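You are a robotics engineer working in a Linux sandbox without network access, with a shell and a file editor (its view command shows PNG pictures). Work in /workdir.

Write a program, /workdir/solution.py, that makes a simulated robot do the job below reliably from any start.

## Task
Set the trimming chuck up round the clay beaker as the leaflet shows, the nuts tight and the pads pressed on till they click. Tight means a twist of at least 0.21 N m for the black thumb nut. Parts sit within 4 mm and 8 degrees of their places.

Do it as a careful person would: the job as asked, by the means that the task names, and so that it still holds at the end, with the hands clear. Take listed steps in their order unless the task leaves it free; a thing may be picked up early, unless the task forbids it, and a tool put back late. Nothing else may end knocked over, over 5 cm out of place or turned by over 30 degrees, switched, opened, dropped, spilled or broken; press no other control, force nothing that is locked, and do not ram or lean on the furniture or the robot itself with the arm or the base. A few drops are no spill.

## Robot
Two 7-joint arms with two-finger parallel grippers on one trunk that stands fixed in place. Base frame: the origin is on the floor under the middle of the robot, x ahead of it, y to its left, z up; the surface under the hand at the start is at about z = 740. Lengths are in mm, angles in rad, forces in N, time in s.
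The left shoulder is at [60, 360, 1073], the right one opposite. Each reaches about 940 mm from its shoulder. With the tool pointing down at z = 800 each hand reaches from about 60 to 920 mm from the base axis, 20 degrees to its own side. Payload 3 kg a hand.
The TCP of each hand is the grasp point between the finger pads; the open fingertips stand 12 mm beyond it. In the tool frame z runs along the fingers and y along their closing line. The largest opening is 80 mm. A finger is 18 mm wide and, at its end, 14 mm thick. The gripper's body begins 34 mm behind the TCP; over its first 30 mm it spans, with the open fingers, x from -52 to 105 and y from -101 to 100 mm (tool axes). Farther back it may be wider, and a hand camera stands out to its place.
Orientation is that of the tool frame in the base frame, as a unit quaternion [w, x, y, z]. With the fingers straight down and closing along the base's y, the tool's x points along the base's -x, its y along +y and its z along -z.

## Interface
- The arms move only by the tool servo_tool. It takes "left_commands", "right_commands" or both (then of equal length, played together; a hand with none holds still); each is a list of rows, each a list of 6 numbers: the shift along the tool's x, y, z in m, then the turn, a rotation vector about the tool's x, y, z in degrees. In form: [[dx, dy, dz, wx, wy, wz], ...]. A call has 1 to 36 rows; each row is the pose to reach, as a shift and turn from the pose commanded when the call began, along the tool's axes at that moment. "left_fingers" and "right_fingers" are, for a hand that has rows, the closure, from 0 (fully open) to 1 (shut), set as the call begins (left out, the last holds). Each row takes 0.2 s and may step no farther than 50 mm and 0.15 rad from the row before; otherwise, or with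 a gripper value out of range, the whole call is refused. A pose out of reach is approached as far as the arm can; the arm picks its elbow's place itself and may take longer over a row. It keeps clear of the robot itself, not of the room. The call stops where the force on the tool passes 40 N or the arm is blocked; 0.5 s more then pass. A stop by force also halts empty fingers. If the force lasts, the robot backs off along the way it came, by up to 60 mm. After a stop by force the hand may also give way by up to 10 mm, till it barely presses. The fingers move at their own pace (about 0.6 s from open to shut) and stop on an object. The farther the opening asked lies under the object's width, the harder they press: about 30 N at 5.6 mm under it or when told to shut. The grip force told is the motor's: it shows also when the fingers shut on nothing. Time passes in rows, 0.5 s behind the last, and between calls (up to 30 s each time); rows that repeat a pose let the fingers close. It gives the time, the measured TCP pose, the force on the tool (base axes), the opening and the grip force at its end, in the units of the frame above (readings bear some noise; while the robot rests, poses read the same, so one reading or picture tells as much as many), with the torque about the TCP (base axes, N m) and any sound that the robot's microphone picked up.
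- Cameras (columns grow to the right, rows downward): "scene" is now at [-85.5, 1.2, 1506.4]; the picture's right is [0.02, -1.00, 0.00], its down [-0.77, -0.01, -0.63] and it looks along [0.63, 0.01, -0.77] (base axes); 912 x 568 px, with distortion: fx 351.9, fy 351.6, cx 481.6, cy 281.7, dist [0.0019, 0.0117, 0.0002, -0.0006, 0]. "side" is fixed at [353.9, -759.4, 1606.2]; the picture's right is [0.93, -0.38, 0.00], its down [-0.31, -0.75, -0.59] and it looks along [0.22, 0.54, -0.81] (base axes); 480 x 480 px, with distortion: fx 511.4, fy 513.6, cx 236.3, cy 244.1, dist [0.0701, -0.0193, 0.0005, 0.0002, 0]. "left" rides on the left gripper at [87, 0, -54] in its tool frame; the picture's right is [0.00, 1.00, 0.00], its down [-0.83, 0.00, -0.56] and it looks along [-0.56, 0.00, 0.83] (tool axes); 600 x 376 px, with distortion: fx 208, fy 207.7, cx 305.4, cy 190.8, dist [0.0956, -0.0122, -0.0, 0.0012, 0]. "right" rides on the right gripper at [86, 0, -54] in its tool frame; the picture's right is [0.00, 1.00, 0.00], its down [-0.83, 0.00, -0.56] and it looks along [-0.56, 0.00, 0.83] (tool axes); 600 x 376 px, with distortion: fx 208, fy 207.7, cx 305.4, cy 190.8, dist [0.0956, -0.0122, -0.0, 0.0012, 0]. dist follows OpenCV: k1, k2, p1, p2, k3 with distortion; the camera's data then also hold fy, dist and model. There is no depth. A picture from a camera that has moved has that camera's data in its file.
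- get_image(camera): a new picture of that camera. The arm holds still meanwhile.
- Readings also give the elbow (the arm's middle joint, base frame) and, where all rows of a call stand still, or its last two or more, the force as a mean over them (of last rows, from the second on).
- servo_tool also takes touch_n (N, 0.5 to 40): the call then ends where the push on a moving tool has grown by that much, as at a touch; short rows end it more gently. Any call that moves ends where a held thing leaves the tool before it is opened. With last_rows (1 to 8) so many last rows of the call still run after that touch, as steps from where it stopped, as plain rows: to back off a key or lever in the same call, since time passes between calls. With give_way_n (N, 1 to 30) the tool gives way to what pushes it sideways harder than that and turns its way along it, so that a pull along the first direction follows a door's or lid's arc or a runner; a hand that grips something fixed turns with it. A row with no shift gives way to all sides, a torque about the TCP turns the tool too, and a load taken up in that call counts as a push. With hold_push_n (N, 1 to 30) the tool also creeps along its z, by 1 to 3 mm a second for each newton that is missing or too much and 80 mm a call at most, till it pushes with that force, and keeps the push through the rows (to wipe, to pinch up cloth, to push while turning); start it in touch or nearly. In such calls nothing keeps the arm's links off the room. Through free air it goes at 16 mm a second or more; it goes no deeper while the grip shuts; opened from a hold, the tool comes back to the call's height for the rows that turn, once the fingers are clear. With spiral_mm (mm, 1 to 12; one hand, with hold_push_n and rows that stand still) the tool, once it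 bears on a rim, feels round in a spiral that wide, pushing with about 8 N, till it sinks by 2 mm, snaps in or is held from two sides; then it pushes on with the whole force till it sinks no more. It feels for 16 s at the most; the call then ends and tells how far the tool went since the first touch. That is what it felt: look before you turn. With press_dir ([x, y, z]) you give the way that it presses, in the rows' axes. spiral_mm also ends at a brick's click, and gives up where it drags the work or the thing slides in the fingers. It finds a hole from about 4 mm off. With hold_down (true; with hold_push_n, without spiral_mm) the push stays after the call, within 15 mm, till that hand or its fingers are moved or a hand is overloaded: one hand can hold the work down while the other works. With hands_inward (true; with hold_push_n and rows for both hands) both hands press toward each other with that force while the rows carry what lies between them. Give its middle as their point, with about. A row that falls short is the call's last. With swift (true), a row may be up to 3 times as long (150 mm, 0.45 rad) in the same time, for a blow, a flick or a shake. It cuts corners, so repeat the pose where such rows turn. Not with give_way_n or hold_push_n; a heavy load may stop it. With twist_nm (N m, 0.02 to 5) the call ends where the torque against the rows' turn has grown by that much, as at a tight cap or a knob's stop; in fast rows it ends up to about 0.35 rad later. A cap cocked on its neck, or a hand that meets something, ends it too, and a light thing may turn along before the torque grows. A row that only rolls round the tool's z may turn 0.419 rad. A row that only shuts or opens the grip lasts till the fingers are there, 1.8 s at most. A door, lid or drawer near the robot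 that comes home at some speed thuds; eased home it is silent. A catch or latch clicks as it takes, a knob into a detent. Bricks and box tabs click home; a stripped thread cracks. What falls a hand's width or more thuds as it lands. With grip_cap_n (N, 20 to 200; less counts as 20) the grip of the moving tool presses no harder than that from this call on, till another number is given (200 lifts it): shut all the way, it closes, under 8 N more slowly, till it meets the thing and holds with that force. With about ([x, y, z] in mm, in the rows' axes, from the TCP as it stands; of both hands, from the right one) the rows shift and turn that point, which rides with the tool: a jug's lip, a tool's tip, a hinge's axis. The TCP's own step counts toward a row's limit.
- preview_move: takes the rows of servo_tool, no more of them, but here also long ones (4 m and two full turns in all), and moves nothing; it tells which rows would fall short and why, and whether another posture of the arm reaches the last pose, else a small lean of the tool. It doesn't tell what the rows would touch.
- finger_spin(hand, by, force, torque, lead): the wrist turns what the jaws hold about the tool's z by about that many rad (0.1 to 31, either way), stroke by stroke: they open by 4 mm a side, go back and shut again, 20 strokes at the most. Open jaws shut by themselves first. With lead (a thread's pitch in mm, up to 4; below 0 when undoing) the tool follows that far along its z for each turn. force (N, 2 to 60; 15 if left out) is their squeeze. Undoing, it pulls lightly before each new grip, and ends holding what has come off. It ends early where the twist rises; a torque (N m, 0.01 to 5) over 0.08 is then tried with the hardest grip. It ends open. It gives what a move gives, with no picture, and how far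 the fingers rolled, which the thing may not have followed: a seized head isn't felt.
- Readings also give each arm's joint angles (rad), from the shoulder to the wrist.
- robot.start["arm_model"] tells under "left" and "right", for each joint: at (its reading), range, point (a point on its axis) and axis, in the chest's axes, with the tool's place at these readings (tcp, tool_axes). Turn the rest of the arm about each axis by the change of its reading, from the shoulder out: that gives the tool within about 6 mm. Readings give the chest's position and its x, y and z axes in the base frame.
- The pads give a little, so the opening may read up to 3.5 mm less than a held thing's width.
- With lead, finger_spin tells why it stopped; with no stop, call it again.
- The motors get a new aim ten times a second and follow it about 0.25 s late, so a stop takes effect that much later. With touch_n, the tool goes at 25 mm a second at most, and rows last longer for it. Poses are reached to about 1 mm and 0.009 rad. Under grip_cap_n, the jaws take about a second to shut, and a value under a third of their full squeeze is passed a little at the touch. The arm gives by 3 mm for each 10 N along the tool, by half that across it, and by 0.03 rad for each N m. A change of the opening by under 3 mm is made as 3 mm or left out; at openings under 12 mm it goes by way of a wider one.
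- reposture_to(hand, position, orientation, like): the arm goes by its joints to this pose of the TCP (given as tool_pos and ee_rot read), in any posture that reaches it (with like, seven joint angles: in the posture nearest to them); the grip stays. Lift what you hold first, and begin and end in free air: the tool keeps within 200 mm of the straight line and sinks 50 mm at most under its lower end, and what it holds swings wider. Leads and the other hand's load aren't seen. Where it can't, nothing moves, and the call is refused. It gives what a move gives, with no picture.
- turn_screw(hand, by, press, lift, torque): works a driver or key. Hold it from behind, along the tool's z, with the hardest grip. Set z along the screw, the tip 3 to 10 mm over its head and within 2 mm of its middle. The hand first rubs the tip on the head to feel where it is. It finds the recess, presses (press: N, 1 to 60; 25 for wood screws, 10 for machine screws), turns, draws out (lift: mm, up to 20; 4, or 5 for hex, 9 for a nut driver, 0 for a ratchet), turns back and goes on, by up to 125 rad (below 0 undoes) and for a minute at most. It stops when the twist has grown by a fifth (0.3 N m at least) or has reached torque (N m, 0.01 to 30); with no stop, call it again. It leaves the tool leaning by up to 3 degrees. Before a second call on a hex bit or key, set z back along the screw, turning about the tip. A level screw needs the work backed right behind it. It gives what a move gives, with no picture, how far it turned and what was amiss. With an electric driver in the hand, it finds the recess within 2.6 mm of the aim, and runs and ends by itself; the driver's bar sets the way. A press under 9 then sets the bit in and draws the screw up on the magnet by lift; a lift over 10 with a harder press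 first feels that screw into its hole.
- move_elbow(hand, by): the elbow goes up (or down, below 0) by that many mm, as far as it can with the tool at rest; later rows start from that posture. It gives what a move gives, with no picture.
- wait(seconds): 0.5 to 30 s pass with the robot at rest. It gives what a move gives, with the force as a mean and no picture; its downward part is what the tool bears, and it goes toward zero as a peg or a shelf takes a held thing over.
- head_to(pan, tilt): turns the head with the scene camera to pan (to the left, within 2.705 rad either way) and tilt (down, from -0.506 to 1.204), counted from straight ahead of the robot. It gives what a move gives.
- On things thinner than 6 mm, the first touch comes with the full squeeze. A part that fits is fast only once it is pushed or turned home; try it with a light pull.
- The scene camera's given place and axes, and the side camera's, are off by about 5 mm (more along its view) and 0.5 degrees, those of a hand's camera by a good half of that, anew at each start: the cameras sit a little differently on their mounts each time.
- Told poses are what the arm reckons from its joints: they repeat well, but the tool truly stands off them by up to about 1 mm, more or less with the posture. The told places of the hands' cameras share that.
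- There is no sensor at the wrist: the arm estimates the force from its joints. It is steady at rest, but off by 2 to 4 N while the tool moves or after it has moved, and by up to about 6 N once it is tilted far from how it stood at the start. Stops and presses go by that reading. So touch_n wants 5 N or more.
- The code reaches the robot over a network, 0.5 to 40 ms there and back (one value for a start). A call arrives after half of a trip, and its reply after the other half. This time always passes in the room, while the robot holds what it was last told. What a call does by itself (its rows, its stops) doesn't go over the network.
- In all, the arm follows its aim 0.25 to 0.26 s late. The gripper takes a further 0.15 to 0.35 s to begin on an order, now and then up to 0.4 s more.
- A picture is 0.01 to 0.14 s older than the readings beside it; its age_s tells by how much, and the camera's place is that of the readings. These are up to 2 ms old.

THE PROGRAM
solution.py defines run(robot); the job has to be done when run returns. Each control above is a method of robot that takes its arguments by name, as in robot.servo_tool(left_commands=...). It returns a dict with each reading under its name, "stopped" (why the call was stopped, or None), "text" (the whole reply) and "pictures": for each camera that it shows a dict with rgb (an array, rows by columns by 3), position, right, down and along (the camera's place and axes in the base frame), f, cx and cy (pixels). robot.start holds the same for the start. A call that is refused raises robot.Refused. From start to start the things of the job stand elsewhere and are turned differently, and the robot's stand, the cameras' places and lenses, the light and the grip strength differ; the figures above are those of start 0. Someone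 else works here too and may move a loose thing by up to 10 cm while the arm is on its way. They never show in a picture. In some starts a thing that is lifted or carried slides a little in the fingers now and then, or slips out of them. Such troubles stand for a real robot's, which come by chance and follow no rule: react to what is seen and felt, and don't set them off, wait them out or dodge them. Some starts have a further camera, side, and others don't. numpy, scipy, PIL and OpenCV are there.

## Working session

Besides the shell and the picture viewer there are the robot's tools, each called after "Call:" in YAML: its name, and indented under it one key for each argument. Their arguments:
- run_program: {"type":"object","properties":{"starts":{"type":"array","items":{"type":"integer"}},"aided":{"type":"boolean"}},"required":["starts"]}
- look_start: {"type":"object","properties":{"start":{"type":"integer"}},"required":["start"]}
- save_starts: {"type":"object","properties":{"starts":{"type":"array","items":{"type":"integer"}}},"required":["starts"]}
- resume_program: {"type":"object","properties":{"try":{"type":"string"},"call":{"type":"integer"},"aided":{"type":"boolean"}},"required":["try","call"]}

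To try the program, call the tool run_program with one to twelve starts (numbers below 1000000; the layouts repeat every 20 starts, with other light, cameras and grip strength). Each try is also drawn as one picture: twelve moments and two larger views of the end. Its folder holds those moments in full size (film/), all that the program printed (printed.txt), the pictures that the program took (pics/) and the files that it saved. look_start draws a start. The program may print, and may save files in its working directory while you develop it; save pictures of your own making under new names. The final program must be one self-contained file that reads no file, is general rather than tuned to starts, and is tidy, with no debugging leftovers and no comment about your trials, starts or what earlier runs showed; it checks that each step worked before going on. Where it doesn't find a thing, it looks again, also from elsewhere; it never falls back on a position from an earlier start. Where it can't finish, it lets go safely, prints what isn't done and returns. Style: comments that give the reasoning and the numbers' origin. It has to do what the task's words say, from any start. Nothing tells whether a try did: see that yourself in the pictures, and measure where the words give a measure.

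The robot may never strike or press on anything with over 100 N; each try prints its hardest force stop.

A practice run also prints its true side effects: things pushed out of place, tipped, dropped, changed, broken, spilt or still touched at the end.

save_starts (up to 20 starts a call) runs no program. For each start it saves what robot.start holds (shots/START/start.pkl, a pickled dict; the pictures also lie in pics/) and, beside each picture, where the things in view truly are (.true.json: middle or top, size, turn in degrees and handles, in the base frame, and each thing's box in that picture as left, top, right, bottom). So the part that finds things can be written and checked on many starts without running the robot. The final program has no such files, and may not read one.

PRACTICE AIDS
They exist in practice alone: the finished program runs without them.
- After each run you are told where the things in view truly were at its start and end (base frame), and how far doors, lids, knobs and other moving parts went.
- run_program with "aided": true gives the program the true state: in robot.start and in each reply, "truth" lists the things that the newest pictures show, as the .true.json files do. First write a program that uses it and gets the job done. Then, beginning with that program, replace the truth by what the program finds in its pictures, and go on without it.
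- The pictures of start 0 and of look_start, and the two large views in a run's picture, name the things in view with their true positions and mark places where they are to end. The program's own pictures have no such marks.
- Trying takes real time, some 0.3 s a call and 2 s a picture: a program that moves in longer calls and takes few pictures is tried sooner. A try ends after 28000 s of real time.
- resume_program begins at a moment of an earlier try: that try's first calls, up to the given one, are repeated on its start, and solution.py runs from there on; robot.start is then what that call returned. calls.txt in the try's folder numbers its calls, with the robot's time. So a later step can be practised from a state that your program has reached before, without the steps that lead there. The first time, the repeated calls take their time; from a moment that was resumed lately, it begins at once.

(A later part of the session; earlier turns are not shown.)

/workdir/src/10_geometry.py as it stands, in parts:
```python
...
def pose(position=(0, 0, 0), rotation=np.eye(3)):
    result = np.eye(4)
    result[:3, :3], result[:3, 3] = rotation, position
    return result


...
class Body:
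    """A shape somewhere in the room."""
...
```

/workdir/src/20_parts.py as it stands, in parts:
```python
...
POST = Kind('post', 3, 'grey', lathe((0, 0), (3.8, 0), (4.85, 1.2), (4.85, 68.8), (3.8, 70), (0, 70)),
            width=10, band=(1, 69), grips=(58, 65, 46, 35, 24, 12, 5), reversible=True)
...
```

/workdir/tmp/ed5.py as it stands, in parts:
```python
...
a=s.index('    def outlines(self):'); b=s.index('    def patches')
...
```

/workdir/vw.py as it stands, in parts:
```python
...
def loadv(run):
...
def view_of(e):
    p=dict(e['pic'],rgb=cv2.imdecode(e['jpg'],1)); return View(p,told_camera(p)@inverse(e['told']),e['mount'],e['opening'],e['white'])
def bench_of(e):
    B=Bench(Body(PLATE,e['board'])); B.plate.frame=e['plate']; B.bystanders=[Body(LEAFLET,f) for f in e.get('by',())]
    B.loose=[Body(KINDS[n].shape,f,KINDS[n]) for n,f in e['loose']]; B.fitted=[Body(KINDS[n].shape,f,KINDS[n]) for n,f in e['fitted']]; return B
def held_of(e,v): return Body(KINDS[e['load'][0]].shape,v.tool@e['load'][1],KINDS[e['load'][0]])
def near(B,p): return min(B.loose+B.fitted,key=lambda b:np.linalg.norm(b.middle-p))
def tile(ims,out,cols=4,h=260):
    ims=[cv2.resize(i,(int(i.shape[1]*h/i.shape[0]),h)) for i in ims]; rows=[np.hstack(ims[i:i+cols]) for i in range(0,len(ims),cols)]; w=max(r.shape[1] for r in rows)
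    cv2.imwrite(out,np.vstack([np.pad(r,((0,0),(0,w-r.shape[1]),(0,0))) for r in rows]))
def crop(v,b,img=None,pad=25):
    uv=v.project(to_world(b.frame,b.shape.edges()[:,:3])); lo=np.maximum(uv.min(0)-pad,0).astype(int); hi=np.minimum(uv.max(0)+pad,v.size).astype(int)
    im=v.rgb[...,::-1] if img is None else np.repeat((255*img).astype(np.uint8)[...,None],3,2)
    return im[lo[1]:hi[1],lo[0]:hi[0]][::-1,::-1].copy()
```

```bash
cd /workdir && sed -n 1340,1572p runs/026_start109/log.txt | cut -c1-190
```

```text
1077  > take right post at [ 605.5 -165.4  787. ] cost 0.5 lean 0 b 0 open 22 to [558.8  23.9 782.2]
1078   . servo r 1 t1780 [467.4 -56.2 876.6] F [-1.  -0.1 -1. ] Tz-0.05 w60.1 y-198.19  
1079   . servo r 18 t1784 [ 563.3 -131.3  876.2] F [-1.5  0.5 -0.8] Tz0.00 w22.1 y18.42 {'right_fingers': 0.72} 
1080   . servo r 8 t1787 [ 605.4 -165.4  875.9] F [ 0.9  0.2 -0.9] Tz0.00 w22.1 y-44.77 {'right_fingers': 0.72} 
1081   . servo r 3 t1788 [ 606.3 -165.9  846.3] F [-1.2 -0.8 -2. ] Tz0.04 w22.1 y-45.18  
1082   . servo r 2 t1789 [ 605.  -165.9  846. ] F [-0.5 -1.1 -1.7] Tz0.10 w22.1 y-45.13  
1083   . pic 163 right
1083   last look 0.54 post[ 605.3 -165.4  787. ] t0
1084   . servo r 2 t1790 [ 605.4 -165.2  839.8] F [-0.4  0.6 -0.6] Tz0.05 w22.1 y-44.67  
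1085   . servo r 6 t1791 [ 605.  -165.5  809.9] F [-0.8 -0.5  1.3] Tz0.13 w22.1 y-45.13 {'touch_n': 9} 
1086   . servo r 2 t1792 [ 605.5 -165.2  810.2] F [ 0.7 -1.1  0. ] Tz-0.04 w22.1 y-45.13  
1087   . servo r 1 t1793 [ 605.5 -165.2  810.1] F [-0.6  0.6 -0.1] Tz0.03 w9.8 y-45.18 {'grip_cap_n': 200, 'right_fingers': 1.0} 
1088   . servo r 5 t1795 [ 605.9 -165.8  836.5] F [-0.7 -1.9 -1.8] Tz-0.27 w9.8 y-45.18  
1088  > put right post@[558.8  23.9 782.2] 
1089   . servo r 4 t1796 [ 605.3 -165.8  926.1] F [-1.   0.1 -2.5] Tz-0.09 w9.8 y-45.03  
1090   . servo r 1 t1797 [ 595.6 -127.1  926. ] F [ 0.  -2.2 -2.5] Tz-0.02 w9.8 y-45.64  
1090   INJECT post d69 [ 595.6 -127.1  926. ]
1091   . servo r 4 t1799 [558.9  23.8 926.7] F [ 0.2 -0.7 -0.5] Tz-0.15 w17.9 y-47.39 {'right_fingers': 0.78} ['heard: thud']
1092   . wait r 0 t1800 [559.1  23.4 926.7] F [ 0.3 -0.6 -0.7] Tz-0.15 w17.9 y-47.39 {'seconds': 1.0} 
1093   . servo r 1 t1801 [559.1  23.4 926.7] F [ 0.3 -0.6 -0.8] Tz-0.15 w0.0 y-47.39 {'right_fingers': 1.0} 
1094   . servo r 1 t1802 [559.1  23.4 926.7] F [ 0.2 -0.6 -0.7] Tz-0.15 w18.0 y-47.39 {'right_fingers': 0.78} 
1095   . servo r 6 t1804 [558.7  23.4 956.7] F [ 0.  -0.5 -1.3] Tz-0.17 w18.0 y-47.39  
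1095  > confirm right post@[558.8  23.9 782.2]
1096   . servo r 2 t1805 [558.7  23.3 956.8] F [-0.1 -0.4 -1.4] Tz-0.16 w35.0 y-47.39 {'right_fingers': 0.56} 
1097   . pic 164 right
1097   chuck plate [-0.4 -0.1 -0.5  0.  -0.  -0.1] a0.79
1097   > inspect post[558.   23.7 816.7] t1 post[557.7  24.1 820.2] t1 post[558.   23.6 823.7] t1 post[558.1  23.3 827.2] t1 post[557.9  23.6 830.7] t1 post[557.9  23.6 834.2] t1 post[557.3 
1098    . servo r 16 t1810 [ 381.1 -578.7 1050.4] F [-1.3  0.9 -1.3] Tz-0.16 w35.0 y0.23  
1099    . move_ r 0 t1812 [ 381.3 -578.4 1050.3] F [-2.9  0.2  0.8] Tz-0.07 w35.0 y0.23 {'hand': 'right', 'by': 200} 
1100    . servo l 17 t1817 [557.9 -15.3 893.2] F [-1.1  0.4  1.5] Tz-0.04 w80.0 y-89.84 {'left_fingers': 0.0} 
1101    . servo l 2 t1818 [558.  -15.4 893.4] F [-1.1  0.4  1.6] Tz-0.05 w80.0 y-89.84  
1102    . pic 165 left
1103    . servo l 12 t1820 [558.2  23.9 893. ] F [-1.6 -0.5  2. ] Tz-0.02 w80.0 y0.23 {'left_fingers': 0.0} 
1104    . servo l 2 t1821 [558.3  24.1 893. ] F [-1.2 -0.4  2. ] Tz-0.01 w80.0 y-0.11  
1105    . pic 166 left
1105    = 0.32 post[558.   23.7 816.7] t1 0.30@782 0.29@785 0.24@789 0.23@792
1105   !! Mishap('the post is not plainly in its place')
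1105  !! Mishap('the post is not plainly in its place')
1105 > take_stock
1106  . servo l 5 t1824 [437.9 144.5 946.7] F [ 0.3 -1.   0.5] Tz-0.06 w80.0 y0.23 {'left_fingers': 0.0} 
1107  . servo l 2 t1825 [437.8 144.6 946.7] F [ 0.9 -0.7  1.6] Tz-0.02 w80.0 y0.07  
1108  . pic 167 left
1109  . servo l 6 t1827 [569.2 324.3 946.7] F [ 0.4 -0.6 -0.5] Tz-0.08 w80.0 y0.11 {'left_fingers': 0.0} 
1110  . servo l 2 t1829 [569.3 324.7 946.8] F [-0.3 -0.2  0.3] Tz-0.05 w80.0 y0.00  
1111  . pic 168 left
1112  . servo l 4 t1830 [438.3 404.9 946.6] F [1.4 0.2 0.6] Tz0.04 w80.0 y0.11 {'left_fingers': 0.0} 
1113  . servo l 2 t1831 [438.5 404.9 946.7] F [ 0.7  1.9 -0.1] Tz0.08 w80.0 y0.11  
1114  . pic 169 left
1115  . servo l 6 t1833 [ 380.3  581.6 1049.9] F [0.5 1.4 0.7] Tz0.03 w80.0 y0.00  
1116  . move_ l 0 t1834 [ 380.3  580.4 1049.4] F [-0.6  0.5  1.2] Tz0.09 w80.0 y0.00 {'hand': 'left', 'by': 200} 
1117  . servo r 13 t1838 [437.5 -98.2 945.9] F [-0.3  1.2  0.9] Tz0.06 w79.6 y-0.30 {'right_fingers': 0.0} 
1118  . servo r 2 t1839 [437.5 -98.3 946. ] F [-0.4  1.1  1. ] Tz0.06 w79.6 y-0.41  
1119  . pic 170 right
1120  . servo r 6 t1841 [ 566.5 -274.5  947.4] F [-0.2  0.2 -1.2] Tz0.03 w79.6 y0.32 {'right_fingers': 0.0} 
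1121  . servo r 2 t1843 [ 566.6 -275.6  947.4] F [ 0.5  0.1 -1.9] Tz0.12 w79.6 y0.32  
1122  . pic 171 right
1123  . servo r 4 t1844 [ 436.6 -356.1  947.5] F [ 1.5  0.2 -1.4] Tz-0.05 w79.6 y-0.17 {'right_fingers': 0.0} 
1124  . servo r 2 t1845 [ 436.5 -356.2  947.6] F [ 1.2 -1.2 -2.5] Tz-0.12 w79.6 y-0.15  
1125  . pic 172 right
1125  > inspect post[571.1 -31.5 786. ] t89
1126   . servo r 14 t1878 [570.9 -31.1 869.7] F [-0.1 -1.5 -0.2] Tz-0.01 w79.6 y-269.84 {'right_fingers': 0.0} 
1127   . servo r 1 t1878 [571.2 -32.8 862.5] F [ 0.8 -1.3  0.2] Tz-0.11 w79.6 y-269.84  
1128   . servo r 2 t1879 [571.2 -32.9 862.3] F [ 1.2 -1.5 -0.1] Tz-0.11 w79.6 y-270.00  
1129   . pic 173 right
1130   . servo r 12 t1882 [570.7 -31.1 861.3] F [ 0.1  0.6 -2.5] Tz0.04 w79.6 y-0.34 {'right_fingers': 0.0} 
1131   . servo r 2 t1883 [570.9 -31.4 861.5] F [ 0.3  0.2 -1.8] Tz0.05 w79.6 y-0.11  
1132   . pic 174 right
1132   = 0.50 post[570.2 -31.1 787.1] t90
1132 > move_toward post@[558.4  23.7 781.7]
1132  > take right post at [570.2 -31.1 787.1] cost 8.8 lean 60 b 30 open 22 to [558.4  23.7 781.7]
1133   . servo r 18 t1891 [574.7 -56.  815.9] F [-0.2  0.   0.6] Tz0.08 w22.2 y-79.03 {'right_fingers': 0.72} 
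1134   . servo r 2 t1892 [575.  -56.4 815.8] F [-0.2 -0.2 -0.2] Tz0.05 w22.2 y-78.92  
1135   . pic 175 right
1135   last look 0.37 post[569.5 -30.7 787.1] t90
1135   > inspect post[570.2 -31.1 787.1] t90
1136    . servo r 1 t1893 [575.2 -56.6 835.4] F [-1.  -0.9 -0.2] Tz-0.18 w22.2 y-78.96  
1137    . servo r 18 t1897 [572.4 -40.8 852.9] F [0.3 0.1 0.3] Tz-0.11 w79.9 y27.25 {'right_fingers': 0.0} 
1138    . servo r 11 t1900 [570.4 -31.3 862.4] F [-0.1 -1.  -0.2] Tz-0.09 w79.9 y89.60 {'right_fingers': 0.0} 
1139    . servo r 2 t1900 [570.1 -30.9 862.7] F [-0.4 -1.2  0. ] Tz-0.09 w79.9 y89.35  
1140    . pic 176 right
1141    . servo r 12 t1903 [570.6 -30.7 863.1] F [ 0.4  0.1 -1.8] Tz-0.19 w79.9 y-0.23 {'right_fingers': 0.0} 
1142    . servo r 2 t1904 [570.6 -30.9 863.1] F [ 0.9 -0.1 -1.8] Tz-0.16 w79.9 y0.00  
1143    . pic 177 right
1143    = 0.42 post[569.5 -31.2 787.8] t90
1144   . servo r 18 t1910 [574.2 -56.3 815.6] F [-0.8  0.5  0.7] Tz0.05 w22.2 y-79.11 {'right_fingers': 0.72} 
1145   . servo r 2 t1911 [574.  -56.5 810.9] F [ 0.8 -0.6  2. ] Tz0.13 w22.2 y-80.94  
1146   . servo r 3 t1912 [574.  -56.9 797.8] F [0.5 0.3 0.8] Tz0.14 w22.2 y-80.98 {'touch_n': 9} 
1147   . servo r 2 t1913 [572.7 -56.9 797.8] F [1.7 0.4 1.7] Tz0.24 w22.2 y-81.06  
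1148   . servo r 1 t1914 [573.  -56.9 798.1] F [1.7 0.1 0.8] Tz0.16 w9.0 y-80.91 {'grip_cap_n': 200, 'right_fingers': 1.0} 
1149   . servo r 5 t1915 [572.8 -56.7 824.2] F [ 0.7  1.  -1.2] Tz0.06 w9.0 y-80.91  
1149  > put right post@[558.4  23.7 781.7] 
1150   . servo r 5 t1917 [573.2 -58.1 924.4] F [ 0.6  0.2 -1.5] Tz-0.02 w9.0 y-81.05  
1151   . servo r 18 t1921 [563.4  -8.1 924.2] F [-0.2 -1.2 -0.2] Tz-0.13 w8.9 y45.03  
1152   . servo r 8 t1923 [558.   14.3 924.2] F [ 0.1  0.4 -0.4] Tz-0.01 w8.9 y-268.92  
1153   . servo r 4 t1924 [558.8  13.3 877.1] F [-0.3 -1.1 -0.4] Tz0.06 w8.9 y-268.44  
1154   . servo r 1 t1925 [558.8  13.2 876.9] F [-0.1 -1.2 -0.5] Tz0.07 w8.9 y-268.44  
1155   . pic 178 right
1155   chuck plate [-0.2 -0.   0.5 -0.   0.   0. ] a0.67 jaw [ 0.3 -0.6  0.4 -0.   0.1  0.1] a0.83
1155   hold [-0.   0.5 -0.2 -0.3  0.5  0.2] a0.72 truth [ 0.2 -2.   1.1] tilt 0.8/179
1156   . servo r 3 t1927 [559.   12.7 864.5] F [ 0.  -1.8 -0.2] Tz0.13 w8.9 y-268.95  
1157   . servo r 1 t1928 [559.   12.8 864.4] F [-0.3 -2.1 -0.4] Tz0.08 w8.9 y-268.95  
1158   . pic 179 right
1158   chuck plate [ 0.   0.2  0.2 -0.   0.   0. ] a0.65 jaw [-0.1  0.3 -0.  -0.   0.1  0.4] a0.83
1158   hold [-0.  -0.   0.  -0.2 -0.1  0.1] a0.72 truth [-0.2 -1.7  0.7] tilt 0.3/179
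1159   . servo r 2 t1929 [559.3  13.1 863.7] F [-0.2 -1.5 -1.6] Tz0.06 w8.9 y-268.11  
1160   . servo r 17 t1933 [559.8  12.4 843.3] F [-1.2 -2.4  9.1] Tz0.16 w8.9 y-268.03 {'hold_push_n': 7} 
1161   . servo r 1 t1934 [559.9  12.2 843.3] F [ 0.8 -1.3  1.6] Tz0.09 w17.9 y-268.03 {'right_fingers': 0.78} 
1162   . servo r 6 t1936 [558.7  12.2 869.5] F [ 0.2 -1.1 -2.8] Tz-0.11 w17.9 y-268.03  
1162  > confirm right post@[558.6  23.1 782.1]
1163   . servo r 2 t1938 [558.7  12.2 869.5] F [-0.8  0.  -1. ] Tz-0.13 w34.9 y-268.00 {'right_fingers': 0.56} 
1164   . pic 180 right
1164   chuck plate [ 0.1 -0.1  0.  -0.   0.  -0.1] a0.64
1164   = post[559.1  22.7 817. ] t0 0.71@782 0.61@786 0.56@789 0.52@793
1164  = post[559.1  22.7 817. ] t0
1164 > move_toward post@[495.3  62.2 782.1]
1164  > take right post at [ 605.1 -220.5  787. ] cost 0.8 lean 0 b 0 open 22 to [495.3  62.2 782.1]
1165   . servo r 1 t1939 [559.   12.3 886.2] F [ 1.1 -0.9 -3.1] Tz-0.10 w34.9 y-267.98  
1166   . servo r 18 t1944 [ 594.3 -169.7  886.5] F [-0.5 -1.7 -0.4] Tz-0.06 w21.8 y-27.15 {'right_fingers': 0.72} 
1167   . servo r 5 t1945 [ 605.3 -220.5  886.1] F [ 0.  -1.  -1.1] Tz-0.08 w21.8 y-60.41 {'right_fingers': 0.72} 
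1168   . servo r 4 t1946 [ 605.1 -220.6  846. ] F [-1.6 -0.5 -0.9] Tz0.11 w21.8 y-59.75  
1169   . servo r 2 t1947 [ 605.1 -220.7  845.7] F [-1.   0.3 -0.9] Tz0.08 w21.8 y-59.75  
1170   . pic 181 right
1170   last look 0.50 post[ 605.4 -220.4  787. ] t0
1171   . servo r 2 t1948 [ 604.8 -220.5  840.2] F [-1.1 -0.4 -0.4] Tz0.06 w21.8 y-59.75  
1172   . servo r 7 t1950 [ 605.7 -220.2  809.7] F [-0.9 -2.3  0. ] Tz0.09 w21.8 y-60.16 {'touch_n': 9} 
1173   . servo r 2 t1951 [ 605.6 -220.1  809.8] F [-0.9 -2.4  0. ] Tz0.09 w21.8 y-60.16  
1174   . servo r 1 t1952 [ 605.6 -220.2  809.8] F [-1.  -1.8 -0.1] Tz0.09 w9.8 y-59.75 {'grip_cap_n': 200, 'right_fingers': 1.0} 
1175   . servo r 5 t1954 [ 605.6 -220.3  836.2] F [-0.1  0.1  0.2] Tz-0.06 w9.8 y-59.75  
1175  > put right post@[495.3  62.2 782.1] 
1176   . servo r 4 t1955 [ 605.  -220.4  925.7] F [-1.5  0.5 -0.3] Tz-0.11 w9.8 y-59.75  
1177   . servo r 8 t1957 [496.5  63.4 926.7] F [ 1.9 -1.8 -2.2] Tz-0.05 w9.8 y-33.46  
1178   . servo r 5 t1959 [495.   61.7 873.5] F [ 0.6 -1.8 -0.2] Tz0.04 w9.8 y-33.61  
1179   . servo r 1 t1959 [495.1  61.7 873.2] F [-0.3 -1.6 -1. ] Tz-0.06 w9.8 y-33.61  
1180   . pic 182 right
1180   chuck plate [ 0.6 -0.4 -0.1 -0.   0.   0.2] a0.70 jaw [ 0.4 -0.1 -0.1  0.  -0.   0.1] a0.81
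1180   hold [0.2 0.  0.  0.1 0.3 0. ] a0.61 truth [ 0.9 -0.5 -0.2] tilt 0.6/0
1181   . servo r 2 t1961 [495.4  61.7 861.6] F [ 1.1 -1.6 -0.5] Tz-0.08 w9.8 y-33.61  
1182   . servo r 1 t1961 [495.5  61.6 861.7] F [ 1.2 -1.7 -0.6] Tz-0.08 w9.8 y-33.61  
1183   . pic 183 right
1183   chuck plate [ 0.1 -0.  -0.3  0.  -0.   0. ] a0.70 jaw [ 0.1 -0.  -0.3  0.  -0.  -0. ] a0.78
1183   hold [ 0.  -0.1 -0.1  0.  -0.3  0. ] a0.64 truth [ 0.5 -0.5 -0.1] tilt 0.3/0
1184   . servo r 2 t1963 [496.4  62.5 860.1] F [ 0.5 -1.4 -2.2] Tz-0.03 w9.8 y-33.10  
1185   . servo r 17 t1967 [495.9  61.9 839.7] F [-1.1  0.   4. ] Tz0.17 w9.8 y-33.10 {'hold_push_n': 7} 
1186   . servo r 1 t1968 [496.   61.9 839.6] F [-1.3 -0.2  0.4] Tz0.18 w17.9 y-33.10 {'right_fingers': 0.78} 
1187   . servo r 6 t1970 [495.8  62.  866.8] F [ 1.3 -1.6 -0.5] Tz-0.20 w17.9 y-33.10  
1187  > confirm right post@[495.8  62.  781.7]
1188   . servo r 2 t1971 [495.9  62.  866.8] F [ 0.6 -0.6 -0.5] Tz-0.17 w34.9 y-33.10 {'right_fingers': 0.56} 
1189   . pic 184 right
1189   chuck plate [-0.1  0.   0.1  0.  -0.  -0.1] a0.70
1189   = post[495.8  61.8 816.8] t1 0.63@782 0.52@785 0.54@789 0.52@792
1189  = post[495.8  61.8 816.8] t1
1189 > move_toward post@[494.2 -11.7 781.8]
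1189  > take right post at [ 605.2 -275.4  787. ] cost 0.7 lean 0 b 0 open 22 to [494.2 -11.7 781.8]
1190   . servo r 1 t1973 [495.8  61.6 886.2] F [ 0.3 -0.9 -1.3] Tz-0.10 w34.9 y-32.99  
1191   . servo r 9 t1975 [ 603.9 -276.1  886.6] F [ 0.3 -0.5 -1.8] Tz-0.06 w21.8 y-60.41 {'right_fingers': 0.72} 
1192   . servo r 4 t1976 [ 604.4 -275.7  845.8] F [-0.7 -1.1  1.3] Tz0.14 w21.8 y-59.90  
1193   . servo r 2 t1977 [ 604.3 -275.6  846. ] F [-0.7 -1.   1.3] Tz0.15 w21.8 y-59.90  
1194   . pic 185 right
1194   last look 0.62 post[ 605.2 -275.5  787. ] t0
1195   . servo r 2 t1978 [ 605.3 -275.5  839.9] F [ 0.8 -0.3 -0.4] Tz0.16 w21.8 y-59.90  
1196   . servo r 6 t1980 [ 605.4 -275.1  810.1] F [1.7 0.1 0.7] Tz-0.06 w21.8 y-59.90 {'touch_n': 9} 
1197   . servo r 2 t1981 [ 605.5 -275.   810.3] F [1.7 0.1 0.5] Tz-0.06 w21.8 y-59.90  
1198   . servo r 1 t1982 [ 605.4 -275.   810.5] F [ 1.1 -1.8  1.1] Tz0.04 w9.8 y-59.90 {'grip_cap_n': 200, 'right_fingers': 1.0} 
1199   . servo r 5 t1984 [ 605.1 -275.7  836.4] F [-1.1 -0.4 -0.8] Tz-0.26 w9.8 y-59.90  
1199  > put right post@[494.2 -11.7 781.8] 
1200   . servo r 4 t1985 [ 605.4 -276.1  926.3] F [-0.9 -1.4 -0.5] Tz-0.07 w9.8 y-59.90  
1201   . servo r 9 t1987 [494.  -11.8 926.8] F [-0.9 -2.9  0.5] Tz-0.01 w9.8 y11.02  
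1202   . servo r 4 t1989 [494.2 -11.1 884.7] F [ 0.2  0.1 -1.4] Tz0.14 w9.8 y10.91  
1202   INJECT post d3 [494.2 -11.1 884.7]
1203   . servo r 1 t1990 [493.9 -12.3 874.5] F [-0.7 -1.5 -0.8] Tz0.08 w17.9 y11.25 {'right_fingers': 0.78} 
1204   . wait r 0 t1991 [493.9 -12.3 874.5] F [-0.7 -1.6 -0.8] Tz0.09 w17.9 y11.36 {'seconds': 1.0} 
1205   . servo r 1 t1992 [493.9 -12.3 874.5] F [-0.6 -1.5 -0.8] Tz0.09 w0.0 y11.36 {'right_fingers': 1.0} 
1206   . servo r 1 t1994 [493.9 -12.3 874.5] F [-0.6 -1.5 -0.9] Tz0.09 w18.0 y11.36 {'right_fingers': 0.78} 
1207   . servo r 6 t1995 [494.1 -11.8 903.9] F [ 0.7  0.1 -2.6] Tz-0.27 w18.0 y11.36  
1207  > confirm right post@[494.2 -11.7 781.8]
1208   . servo r 2 t1997 [494.  -11.9 904. ] F [ 0.  -0.2 -1.6] Tz-0.27 w35.0 y11.25 {'right_fingers': 0.56} 
1209   . pic 186 right
1209   chuck plate [ 0.   0.2  0.2  0.   0.  -0.1] a0.77
1209   = post[494.2 -10.9 817. ] t1 0.66@782 0.61@785 0.51@789 0.53@793
1209  = post[494.2 -10.9 817. ] t1
1209 > move_toward pad@[559.6  22.2 836.9]
1209  > take right pad at [ 625.1 -326.4  765. ] cost 0.9 lean 0 b 0 open 35 to [559.6  22.2 836.9]
1210   . servo r 10 t2004 [ 624.7 -326.6  873.3] F [ 0.7 -0.5 -1.7] Tz-0.02 w35.0 y-269.84 {'right_fingers': 0.56} 
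1211   . servo r 6 t2006 [ 625.8 -326.1  801.9] F [-0.1 -1.4 -0.8] Tz0.11 w35.0 y89.84  
1212   . servo r 2 t2007 [ 625.5 -326.2  802. ] F [-0.1 -1.6 -0.8] Tz0.10 w35.0 y89.84  
1213   . pic 187 right
1213   last look 0.76 pad[ 625.1 -326.3  765.1] t0
1214   . servo r 2 t2008 [ 625.3 -326.3  796.9] F [-0.4 -1.2 -0.8] Tz0.09 w35.0 y89.84  
1215   . servo r 6 t2010 [ 625.2 -326.4  767.8] F [ 1.4 -1.4  1.2] Tz-0.02 w35.0 y-269.68 {'touch_n': 9} 
1216   . servo r 2 t2011 [ 625.1 -326.1  767.8] F [-1.2 -0.9 -0.1] Tz0.02 w35.0 y89.84  
1217   . servo r 1 t2012 [ 625.7 -326.   770.4] F [ 0.6 -0.4  2.8] Tz-0.08 w19.4 y89.84 {'grip_cap_n': 200, 'right_fingers': 1.0} ['stopped in row 1 (right hand): the force on the tool passe
1218   . servo r 5 t2013 [ 625.4 -325.6  794.5] F [ 1.3 -0.4 -1.8] Tz-0.16 w19.4 y89.84  
1218  > put right pad@[559.6  22.2 836.9] 
1219   . servo r 5 t2015 [ 624.5 -325.6  894.9] F [ 0.2 -0.9 -1.3] Tz-0.12 w19.4 y89.84  
1220   . servo r 9 t2017 [560.4  22.  893.3] F [ 0.5 -0.8 -0.8] Tz-0.05 w19.4 y89.51  
1221   . servo r 1 t2018 [559.4  22.6 887.1] F [0.8 0.5 0. ] Tz0.06 w19.4 y89.03  
1222   . servo r 1 t2019 [559.2  22.5 887.2] F [ 0.8  0.4 -0.1] Tz0.07 w19.4 y89.03  
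1223   . pic 188 right
1223   chuck plate [-0.3  0.2 -0.3 -0.  -0.   0.2] a0.70 post [-0.3  0.7 -0.3 -0.8 -0.1  0.2] a0.76
1223   hold [-0.4 -0.   0.1  0.   0.9  0. ] a0.60 
1224   . servo r 3 t2020 [559.2  23.7 873.5] F [-2.2 -1.  -1.3] Tz0.14 w19.4 y89.03  
1225   . servo r 1 t2021 [559.2  23.6 873.7] F [-2.2 -0.8 -1.4] Tz0.15 w19.4 y89.03  
1226   . pic 189 right
1226   chuck plate [-0.1 -0.1  0.1 -0.  -0.   0.1] a0.71 post [-0.1 -0.4  0.2  0.1  0.2  0.1] a0.79
1226   hold [-0.3 -0.   0.2  0.   0.2 -0. ] a0.62 
1227   . servo r 2 t2022 [559.4  22.4 873.7] F [-0.1 -0.8 -1.3] Tz0.15 w19.4 y89.52  
1228   . servo r 16 t2026 [559.1  23.  854.2] F [ 0.2 -0.7  5.5] Tz0.07 w22.1 y89.51 {'hold_push_n': 7} 
1229   . servo r 1 t2027 [559.1  23.  854.2] F [ 1.3  0.8 -0.8] Tz0.05 w31.1 y89.59 {'right_fingers': 0.61} 
1230   . servo r 6 t2029 [558.7  22.  880.3] F [ 1.3 -0.2 -2.2] Tz-0.07 w31.1 y89.59  
1230  > confirm right pad@[559.1  22.9 836.7]
1231   . servo r 2 t2030 [558.6  22.1 880.8] F [ 1.2  0.1 -2.3] Tz-0.07 w48.1 y89.59 {'right_fingers': 0.4} 
1232   . pic 190 right
1232   chuck plate [ 0.1 -0.3 -0.1  0.  -0.  -0.1] a0.69
1232   = pad[559.2  22.8 849.4] t0 0.61@836 0.48@839 0.30@843 0.24@847
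1232  = pad[559.2  22.8 849.4] t0
1232 > click_home pad[559.2  22.8 849.4] t0
1233  . servo r 1 t2032 [558.6  21.9 901.1] F [1.1 0.7 0.2] Tz-0.12 w48.1 y89.59  
1234  . servo r 1 t2033 [559.6  23.  901.2] F [ 1.2 -1.6 -0.5] Tz-0.13 w0.0 y90.00 {'right_fingers': 1.0} 
1235  . servo r 1 t2034 [558.8  23.  894.3] F [-0.2 -1.4  0. ] Tz0.22 w0.0 y90.00  
1236  . servo r 3 t2035 [558.9  22.8 877.4] F [ 0.7  0.  -0.3] Tz0.16 w0.0 y-270.00  
1237  . servo r 2 t2036 [559.2  22.7 877.3] F [ 1.1  1.1 -0.6] Tz0.05 w0.0 y90.00  
1238  . servo r 15 t2039 [560.8  24.  873.4] F [-1.2 -0.3 14.8] Tz-0.01 w0.0 y90.00 {'hold_push_n': 14} 
1239  . servo r 15 t2043 [561.7  24.9 873.2] F [-2.8 -1.4 19.6] Tz-0.01 w0.0 y90.00 {'hold_push_n': 20} 
1240  . servo r 15 t2046 [561.8  25.  873.1] F [-2.  -1.4 25.3] Tz-0.02 w0.0 y90.00 {'hold_push_n': 25} 
1241  . servo r 15 t2050 [562.7  25.1 873.2] F [-1.4 -1.7 30.8] Tz-0.02 w0.0 y89.99 {'hold_push_n': 30} 
1242  . servo r 15 t2053 [562.7  25.1 873.2] F [-1.7 -1.8 30.8] Tz-0.07 w0.0 y89.99 {'hold_push_n': 30} 
1243  . servo r 5 t2055 [559.5  23.1 880.3] F [ 1.1  0.  -2.6] Tz-0.16 w0.0 y90.00  
1244  . servo r 3 t2056 [559.7  22.7 898.6] F [-0.5 -1.  -2.1] Tz-0.08 w0.0 y90.00  
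1244  !! Mishap('the pad has not clicked')
1244 > take_stock
1244 > click_home pad[559.2  22.8 849.4] t0
1245  . servo r 1 t2057 [559.7  22.8 894.2] F [-1.  -0.3  1. ] Tz0.05 w0.0 y-270.00 {'right_fingers': 1.0} 
1246  . servo r 3 t2058 [558.8  23.2 878.7] F [ 0.1  0.1 -1.7] Tz0.25 w0.0 y-270.00  
```

```bash
cd /workdir && for s in 104 115 102 106 110; do echo == $s; grep -n "> put .* post@\|INJECT post\|hold .*truth\|snap" runs/026_start$s/log.txt | awk '/put .* post@/{p=1} p' | cut -c1-170 | grep -v "servo .*F .*hold_push_n': 7}" | head -24; done; ls start0/pics; cat start0/pics/*.true.json 2>/dev/null | head -c 1500
```

```text
== 104
1271:1024  > put right post@[658.7 -25.2 781.3] 
1278:1029   hold [ 0.1  0.1 -0.1 -0.1 -0.2  0. ] a0.58 truth [ 0.   0.5 -0. ] tilt 0.3/0
1283:1032   hold [ 0.1 -0.  -0.1  0.  -0.2  0. ] a0.58 truth [-0.5  0.   0.6] tilt 0.4/0
1307:1048  > put right post@[594.7 -61.2 781.8] 
1314:1053   hold [-0.1  0.1 -0.2 -0.1 -0.3  0. ] a0.66 truth [-0.4  0.1  0.2] tilt 0.5/0
1319:1056   hold [ 0.1  0.  -0.  -0.1  0.1  0. ] a0.70 truth [-0.6  0.1  1. ] tilt 0.2/0
1343:1072  > put right post@[595.2  13.  782.2] 
1346:1074   INJECT post d75 [ 649.5 -128.   925.5]
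1487:1196  > put right post@[594.7  13.1 781.6] 
1498:1205   hold [11.7  0.2  2.6 -0.1 18.1  0.1] a0.45 truth [ 1.2 -0.8 -1.7] tilt 18.2/166
1503:1208   hold [ 0.1  0.  -0.1 -0.  -0.1  0. ] a0.42 truth [ 0.6 -0.3 -2.6] tilt 0.1/176
1515:1218   hold [0. 0. 0. 0. 0. 0.] a0.39 truth [ 0.3  0.7 -5.6] tilt 0.3/176
1520:1221   hold [-0.2 -0.1 -0.4  0.  -0.2 -0. ] a0.38 truth [ 0.3  0.2 -4.4] tilt 0.2/176
1575:1259  . servo r 15 t2099 [659.2 -22.8 874.4] F [-1.3 -0.1 12.8] Tz0.15 w0.0 y-180.12 {'hold_push_n': 14} ['heard: snap']
1598:1275   hold [-0.2 -0.   0.6 -0.1  0.9  0. ] a0.66 truth [-0.7 -0.1  0.2] tilt 0.9/0
1603:1278   hold [-0.1  0.   0.1 -0.   0.   0. ] a0.65 truth [-0.6  0.5  0.3] tilt 0.1/1
1620:1290  . servo r 15 t2139 [595.7 -60.4 874.7] F [-2.2 -0.5 13.4] Tz0.20 w0.0 y-180.23 {'hold_push_n': 14} ['heard: snap']
== 115
1129: 924  > put right post@[658.6 -75.9 782.1] 
1132: 926   INJECT post d50 [ 695.2 -226.9  925.8]
1196: 977  > put right post@[657.6 -76.  781.4] 
1203: 982   hold [ 0.1 -0.1  0.1  0.   0.1 -0. ] a0.61 truth [-0.   0.6 -0.3] tilt 0.1/0
1208: 985   hold [ 0.  -0.  -0.   0.1 -0.2 -0. ] a0.58 truth [ 0.1  0.4 -0.4] tilt 0.3/0
1232:1001  > put right post@[594.2 -35.  782.1] 
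1236:1004   INJECT post d3 [594.6 -35.2 883.9]
1372:1123  > put left post@[593.9 -35.4 781.9] 
1384:1133   hold [-0.5  0.5 -0.2 -0.1 -0.7  0.1] a0.26 truth [-0.3  1.5  1. ] tilt 0.6/4
1389:1136   hold [-0.3 -0.  -0.2 -0.1 -0.2  0.1] a0.67 truth [-0.3  0.5  1.3] tilt 0.7/3
1402:1147   hold [-2.6 -0.3  0.3  0.1 -5.2 -0.1] a0.35 truth [ 0.2 -0.5  0.3] tilt 4.9/5
1407:1150   hold [ 0.2 -0.1 -0.2  0.   0.7 -0. ] a0.63 truth [-0.2 -0.2 -0.6] tilt 0.4/1
1433:1168  > put right post@[ 593.8 -109.6  781.8] 
1440:1173   hold [-0.1 -0.1 -0.1  0.1 -0.1  0. ] a0.60 truth [-0.5  0.5  0.4] tilt 0.1/0
1445:1176   hold [ 0.   0.1  0.1 -0.   0.2  0. ] a0.66 truth [-0.4  0.4  0.1] tilt 0.1/0
1500:1214  . servo r 15 t2049 [660.7 -72.8 874.3] F [-3.  -1.6 20. ] Tz-0.11 w0.0 y-269.84 {'hold_push_n': 20} ['heard: snap']
1524:1231   hold [-0.2  0.   0.1  0.   0.1  0. ] a0.66 truth [ 0.4  0.2 -0.5] tilt 0.3/1
1529:1234   hold [-0.3 -0.   0.1 -0.  -0.1  0. ] a0.65 truth [-0.1 -0.9 -0.5] tilt 0.3/1
1547:1247  . servo r 15 t2097 [596.2 -35.  874.1] F [-3.5 -2.3 20.6] Tz0.05 w0.0 y-180.23 {'hold_push_n': 20} ['heard: snap']
1593:1279  . servo r 15 t2144 [ 595.3 -108.3  874.2] F [-2.4 -1.5 19.1] Tz-0.14 w0.0 y89.84 {'hold_push_n': 20} ['heard: snap']
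1686:1350    hold [-0.   0.1  0.2 -0.1 -0.6  0.1] a0.47 truth [-0.2 -0.  -0.5] tilt 89.3/90
1691:1353    hold [-0.1  0.   0.1 -0.  -0.4  0.1] a0.50 truth [-0.6  0.2 -0.6] tilt 89.3/91
1732:1386   hold [ 0.1 -0.3 -0.2  0.3  0.1 -0.2] a0.59 truth [-0.4  0.2  0.3] tilt 0.6/1
1737:1389   hold [ 0.1 -0.  -0.1  0.1 -0.1 -0. ] a0.56 truth [-1.1 -0.   0.4] tilt 0.2/1
== 102
1412:1144  > put right post@[656.6  23.6 782.2] 
1419:1149   hold [-0.  -0.1 -0.2  0.2 -0.2  0. ] a0.66 truth [ 0.1 -0.   0.1] tilt 0.0/0
1424:1152   hold [ 0.   0.  -0.  -0.  -0.1 -0. ] a0.60 truth [-0.1 -0.2 -0.1] tilt 0.2/0
1448:1168  > put right post@[591.9 -10.5 781.8] 
1455:1173   hold [ 0.1 -0.1  0.   0.1 -0.   0. ] a0.68 truth [0.3 0.4 0.1] tilt 0.1/0
1460:1176   hold [ 0.   0.1 -0.  -0.1 -0.1  0. ] a0.72 truth [-0.3  0.6  0.6] tilt 0.1/0
1484:1192  > put right post@[593.   61.8 781.7] 
1491:1197   hold [-0.1  0.  -0.1  0.   0.1 -0. ] a0.60 truth [-0.6  0.8  0.2] tilt 0.4/0
1496:1200   hold [-0.  -0.  -0.  -0.  -0.2 -0. ] a0.55 truth [-0.5  0.8  0.2] tilt 0.3/0
1550:1237  . servo r 15 t1947 [658.5  25.5 874.3] F [-5.  -3.3 21.5] Tz0.03 w0.0 y-0.11 {'hold_push_n': 20} ['heard: snap']
1575:1255   hold [-0.3 -0.1 -0.3 -0.1  0.3 -0. ] a0.59 truth [ 0.6  0.3 -0. ] tilt 0.2/2
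1580:1258   hold [-0.2  0.2  0.4 -0.1 -0.3  0. ] a0.52 truth [-0.1  0.8 -0.4] tilt 0.4/3
1596:1269  . servo r 15 t1994 [593.5 -10.1 874.6] F [-3.2 -3.5 14.9] Tz-0.01 w0.0 y-179.77 {'hold_push_n': 14} ['heard: snap']
1971:1558  . servo l 15 t2436 [593.4  59.5 874.3] F [-1.  -1.4 14.2] Tz0.07 w0.0 y-180.34 {'hold_push_n': 14} ['heard: snap']
2044:1614   hold [-0.3 -0.2 -0.1  0.3 -0.2  0. ] a0.65 truth [0.8 0.9 0. ] tilt 0.1/0
2049:1617   hold [-0. -0. -0.  0. -0. -0.] a0.66 truth [ 0.4  0.7 -0.2] tilt 0.2/0
2080:1638   hold [-0.  -0.1 -0.1  0.   1.   0. ] a0.44 truth [ 0.8  0.7 -0.5] tilt 0.9/180
2085:1641   hold [ 0.  -0.  -0.  -0.   0.2 -0. ] a0.48 truth [ 0.7  0.3 -0.3] tilt 0.3/179
== 106
1417:1156  > put right post@[758.  -26.5 781.7] 
1424:1161   hold [ 0.1  0.1  0.1 -0.1  0.3  0. ] a0.57 truth [ 0.4 -0.2 -0. ] tilt 0.0/0
1429:1164   hold [-0.  -0.  -0.1  0.  -0.1  0. ] a0.55 truth [0.3 0.3 0. ] tilt 0.1/0
1454:1181  > put right post@[694.8 -61.  781.9] 
1461:1186   hold [ 0.   0.1 -0.  -0.2 -0.6 -0. ] a0.61 truth [0.5 0.7 0.5] tilt 0.6/0
1466:1189   hold [ 0.1  0.1 -0.1 -0.1  0.1 -0. ] a0.62 truth [0.1 0.9 0.3] tilt 0.1/0
1490:1205  > put right post@[695.   12.  782.2] 
1497:1210   hold [ 0.2  0.1 -0.   0.   0.3  0. ] a0.61 truth [-0.2  0.8 -0.4] tilt 0.4/0
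1502:1213   hold [ 0.  -0.1 -0.1  0.1 -0.4  0. ] a0.63 truth [-0.2  0.5 -0.1] tilt 0.6/1
1534:1235   hold [-0.3  0.1  0.4 -0.1  0.3 -0. ] a0.58 truth [ 0.6  0.1 -0.7] tilt 0.6/2
1539:1238   hold [-0.2 -0.1  0.3 -0.1  0.   0. ] a0.56 truth [ 0.8  0.5 -0.3] tilt 0.1/2
1556:1250  . servo r 15 t1982 [759.8 -24.7 874.4] F [-2.7 -0.8 14.4] Tz-0.03 w0.0 y0.34 {'hold_push_n': 14} ['heard: snap']
1602:1282  . servo r 15 t2026 [697.9 -58.9 874.5] F [-3.6 -2.1 20.2] Tz-0.02 w0.0 y60.41 {'hold_push_n': 20} ['heard: snap']
1712:1364  . servo l 15 t2145 [696.6  11.5 874.2] F [ 1.3  1.8 15. ] Tz0.00 w0.0 y-120.25 {'hold_push_n': 14} ['heard: snap']
1788:1422    hold [-1.  -0.4  0.3  0.3  0.8 -0.4] a0.55 truth [0.  0.3 1.3] tilt 0.8/1
1793:1425    hold [-0.1  0.   0.2  0.1  0.3 -0.1] a0.52 truth [-0.6  1.   1.5] tilt 0.2/1
1829:1453   hold [ 0.1  0.2  0.3 -0.3  0.1  0. ] a0.63 truth [-0.   0.   0.2] tilt 0.3/0
1834:1456   hold [ 0.1  0.  -0.  -0.1  0.   0. ] a0.64 truth [-0.5 -0.5 -0.2] tilt 0.1/0
1866:1478   hold [-0.3  0.1  0.   0.1  0.1 -0. ] a0.60 truth [ 0.7 -0.6 -0.4] tilt 0.2/0
1871:1481   hold [-0.2  0.   0.1  0.  -0.1 -0. ] a0.60 truth [ 0.9 -0.7 -0.1] tilt 0.2/0
== 110
1265:1019  > put right post@[707.3  24.9 782. ] 
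1272:1024   hold [ 0.1  0.  -0.1  0.  -0.1 -0. ] a0.64 truth [-0.3 -0.4 -0.1] tilt 0.4/0
1277:1027   hold [ 0.1 -0.  -0.  -0.1  0.  -0. ] a0.62 truth [-0.4  0.6  0.4] tilt 0.1/0
1301:1043  > put right post@[643.4 -10.7 782.1] 
1308:1048   hold [-0.   0.1 -0.3 -0.1  0.1 -0. ] a0.67 truth [0.3 0.3 0.3] tilt 0.2/0
1313:1051   hold [ 0.1 -0.  -0.1 -0.  -0.   0. ] a0.66 truth [-0.2  0.2 -0.3] tilt 0.2/0
1337:1067  > put right post@[643.6  62.4 782.2] 
1344:1072   hold [ 0.1  0.1 -0.2 -0.1  0.2  0. ] a0.69 truth [-0.8  0.1  0.5] tilt 0.2/0
1349:1075   hold [ 0.1 -0.  -0.1 -0.  -0.4  0. ] a0.70 truth [-0.2  0.3  0.3] tilt 0.3/0
1453:1153  . servo r 15 t1841 [709.5  26.4 874.7] F [ 0.3 -0.5 19.5] Tz-0.01 w0.0 y-239.84 {'hold_push_n': 20} ['heard: snap']
1476:1169   hold [-0.1  0.   0.5 -0.1  0.6  0. ] a0.68 truth [-0.8 -0.1  0. ] tilt 0.2/1
1481:1172   hold [-0.   0.   0.  -0.   0.1  0. ] a0.65 truth [-0.9 -0.1 -0. ] tilt 0.3/1
1498:1184  . servo r 15 t1881 [644.1 -10.  874.5] F [-1.4 -1.  14.3] Tz0.06 w0.0 y-180.00 {'hold_push_n': 14} ['heard: snap']
1595:1257  . servo r 15 t1984 [644.7  63.8 874.7] F [ 0.  -1.1 13.7] Tz-0.12 w0.0 y-180.46 {'hold_push_n': 14} ['heard: snap']
1649:1295   hold [-0.1 -0.   0.2 -0.   0.7 -0. ] a0.64 truth [ 0.3 -0.7 -0.5] tilt 0.4/0
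1654:1298   hold [-0.1  0.   0.1 -0.   0.  -0. ] a0.65 truth [ 0.2 -0.6 -0.1] tilt 0.5/0
000_left.json
000_left.png
000_right.json
000_right.png
000_scene.json
000_scene.png
000_side.json
000_side.png
```

```bash
cd /workdir && cat > tmp/p1.py <<'E'
from vw import *
V=loadv('026_start109')
ims=[]
for n in (1083,1129,1132,1140,1143,1158,1164,1189,1209,1223):
    e=V[n]; v=view_of(e); B=bench_of(e)
    p={1083:(605,-165,787),1158:None,1164:(559,23,817),1189:(495,62,817),1209:(494,-11,817),1223:(559,23,817)}.get(n,(570,-31,787))
    if p is None: b=held_of(e,v)
    elif p[2]==817: b=Body(POST.shape,pose(np.array(p)-35*Z),POST)
    else: b=near(B,p)
    ims.append(crop(v,b,pad=15))
tile(ims,'tmp/a.png',5,400)
E
./py tmp/p1.py
```

```text
(no output)
```

View /workdir/tmp/a.png

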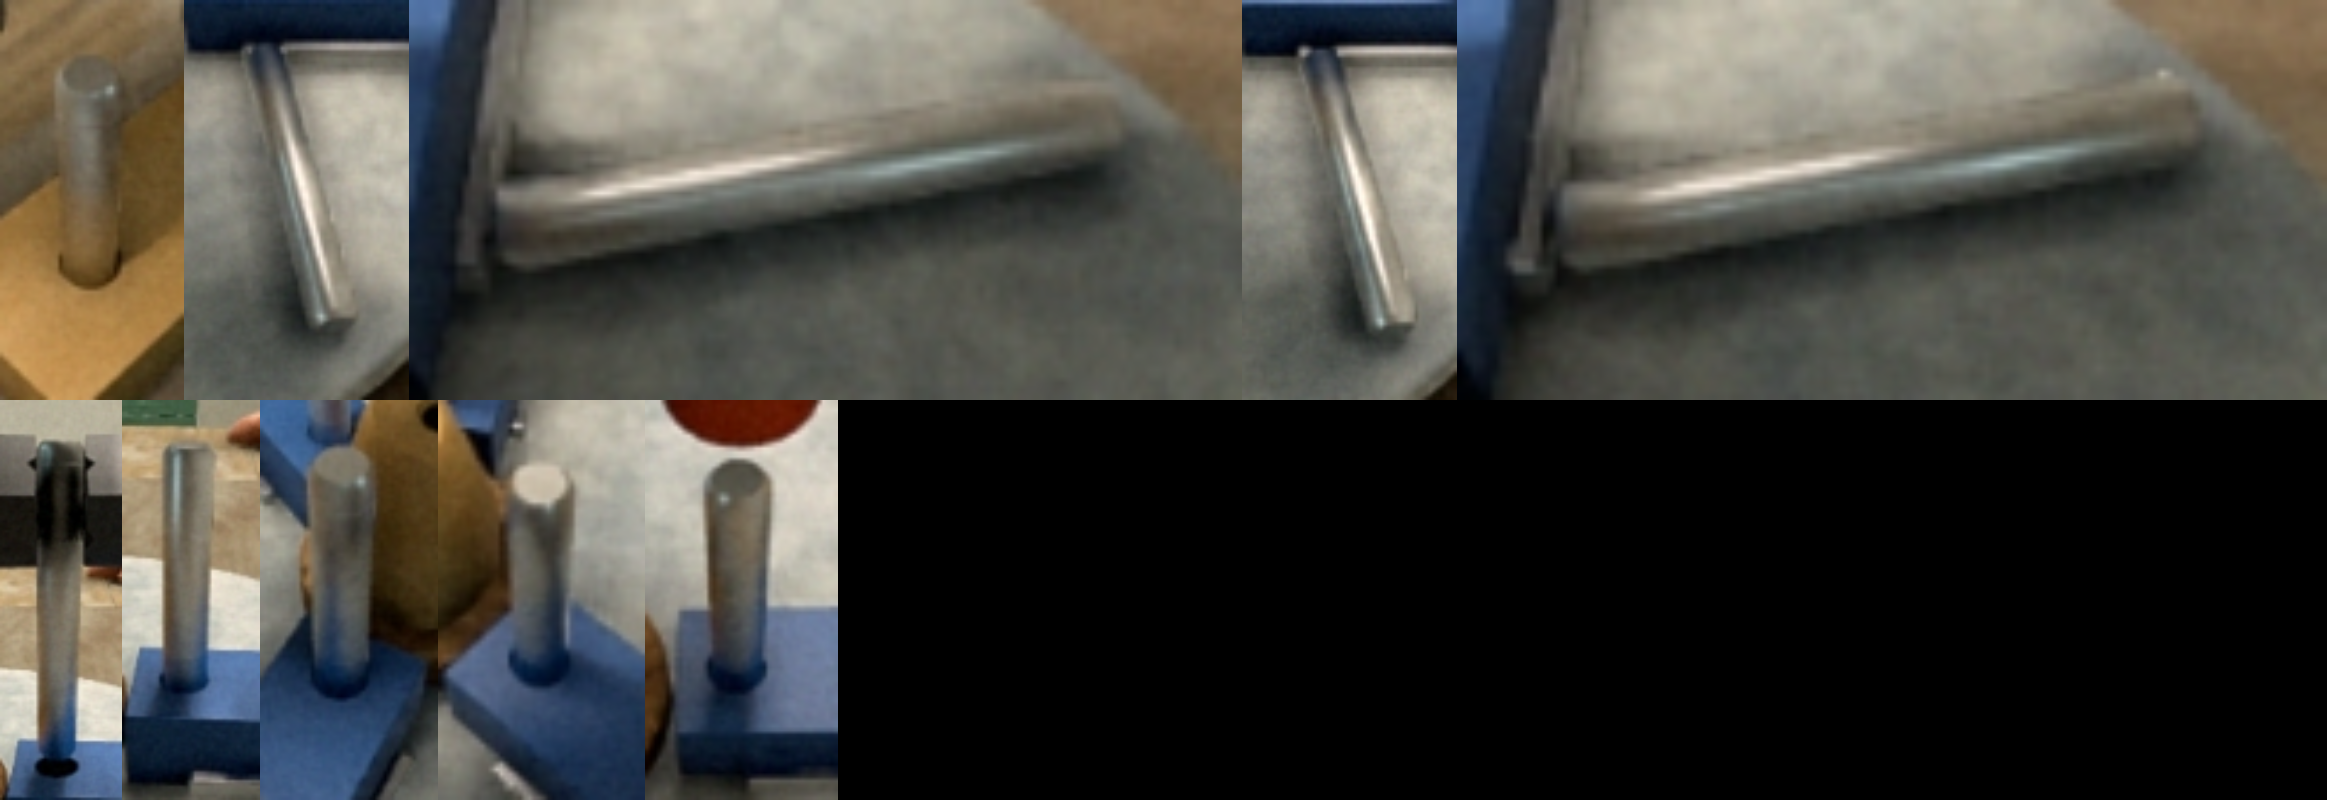

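```bash
cd /workdir && cat > tmp/p2.py <<'E'
from vw import *
ims=[]
for run,ns in (('026_start109',(1083,1170,1194,1189,1209,1223,1226,1164)),('026_start104',None)):
    V=loadv(run)
    if ns is None: ns=[n for n,e in V.items() if e['load'] and e['load'][0]=='pad']
    for n in ns:
        e=V[n]; v=view_of(e); B=bench_of(e)
        c=min((t for t in e['truth'] if 'post' in t['name'] and 'rack' not in t['name']),key=lambda t:np.linalg.norm(np.array(t['centre'])[:2]-v.tool[:2,3]))
        b=Body(POST.shape,pose(np.array(c['centre'])-35*Z),POST)
        im=crop(v,b,pad=6); im=cv2.resize(im,None,fx=8,fy=8,interpolation=cv2.INTER_CUBIC)
        im=np.clip((im.astype(float)-im.mean())*1.8+128,0,255).astype(np.uint8)
        cv2.putText(im,f"{n} t{c.get('tilt')}",(5,30),0,1,(0,255,255),2); ims.append(im)
tile(ims,'tmp/a.png',7,520)
E
./py tmp/p2.py; grep -n "spinner" runs/026_start102/log.txt | tail -22 | cut -c1-200
```

```text
86:  73  > inspect spinner[454.8  70.9 762. ] t1
95:  81   = 0.76 spinner[455.4  71.1 761.7] t0
1670:1326  > take right spinner at [455.4  71.1 761.7] cost 1.3 lean 0 b 0 open 40 to [470.  185.4 752. ]
1679:1334   last look 0.78 spinner[455.2  71.3 761.7] t0
1685:1339  > lay_down right spinner at [455.2  71.3 761.7] cost 1.3 lean 0 b 0 open 40 to [470.  185.4 752. ]
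1686:1339   > put right spinner@[470.  185.4 752. ] 
1692:1344   > inspect spinner[470.  185.4 761.7] t0
1701:1352    = 0.04 spinner[470.  185.4 761.7] t0
1814:1439  > inspect spinner[471.6 241.6 762.1] t1
1822:1446   = 0.66 spinner[472.4 242.1 761.7] t0
2060:1623 > move_toward spinner@[614.2  25.  875.5]
2061:1623  > take left spinner at [472.4 242.1 761.7] cost 2.1 lean 10 b 10 open 40 to [614.2  25.  875.5]
2067:1628   last look 0.58 spinner[472.6 241.8 761.8] t0
2073:1633  > put left spinner@[614.2  25.  875.5] 
2090:1645  > confirm left spinner@[614.1  25.  875.9]
2094:1647   > inspect spinner[615.2  25.4 885.7] t0 spinner[613.3  26.  889. ] t0 spinner[614.3  25.5 892.6] t0
2101:1653    = 0.61 spinner[614.7  25.7 886. ] t0 0.34@876 0.43@879 0.27@883
2102:1653   !! Mishap('the spinner is not plainly in its place')
2103:1653  !! Mishap('the spinner is not plainly in its place')
2105:1653 > move_toward spinner@[614.2  24.7 875.8]
2106:1653  = spinner[614.7  25.7 886. ] t0
```

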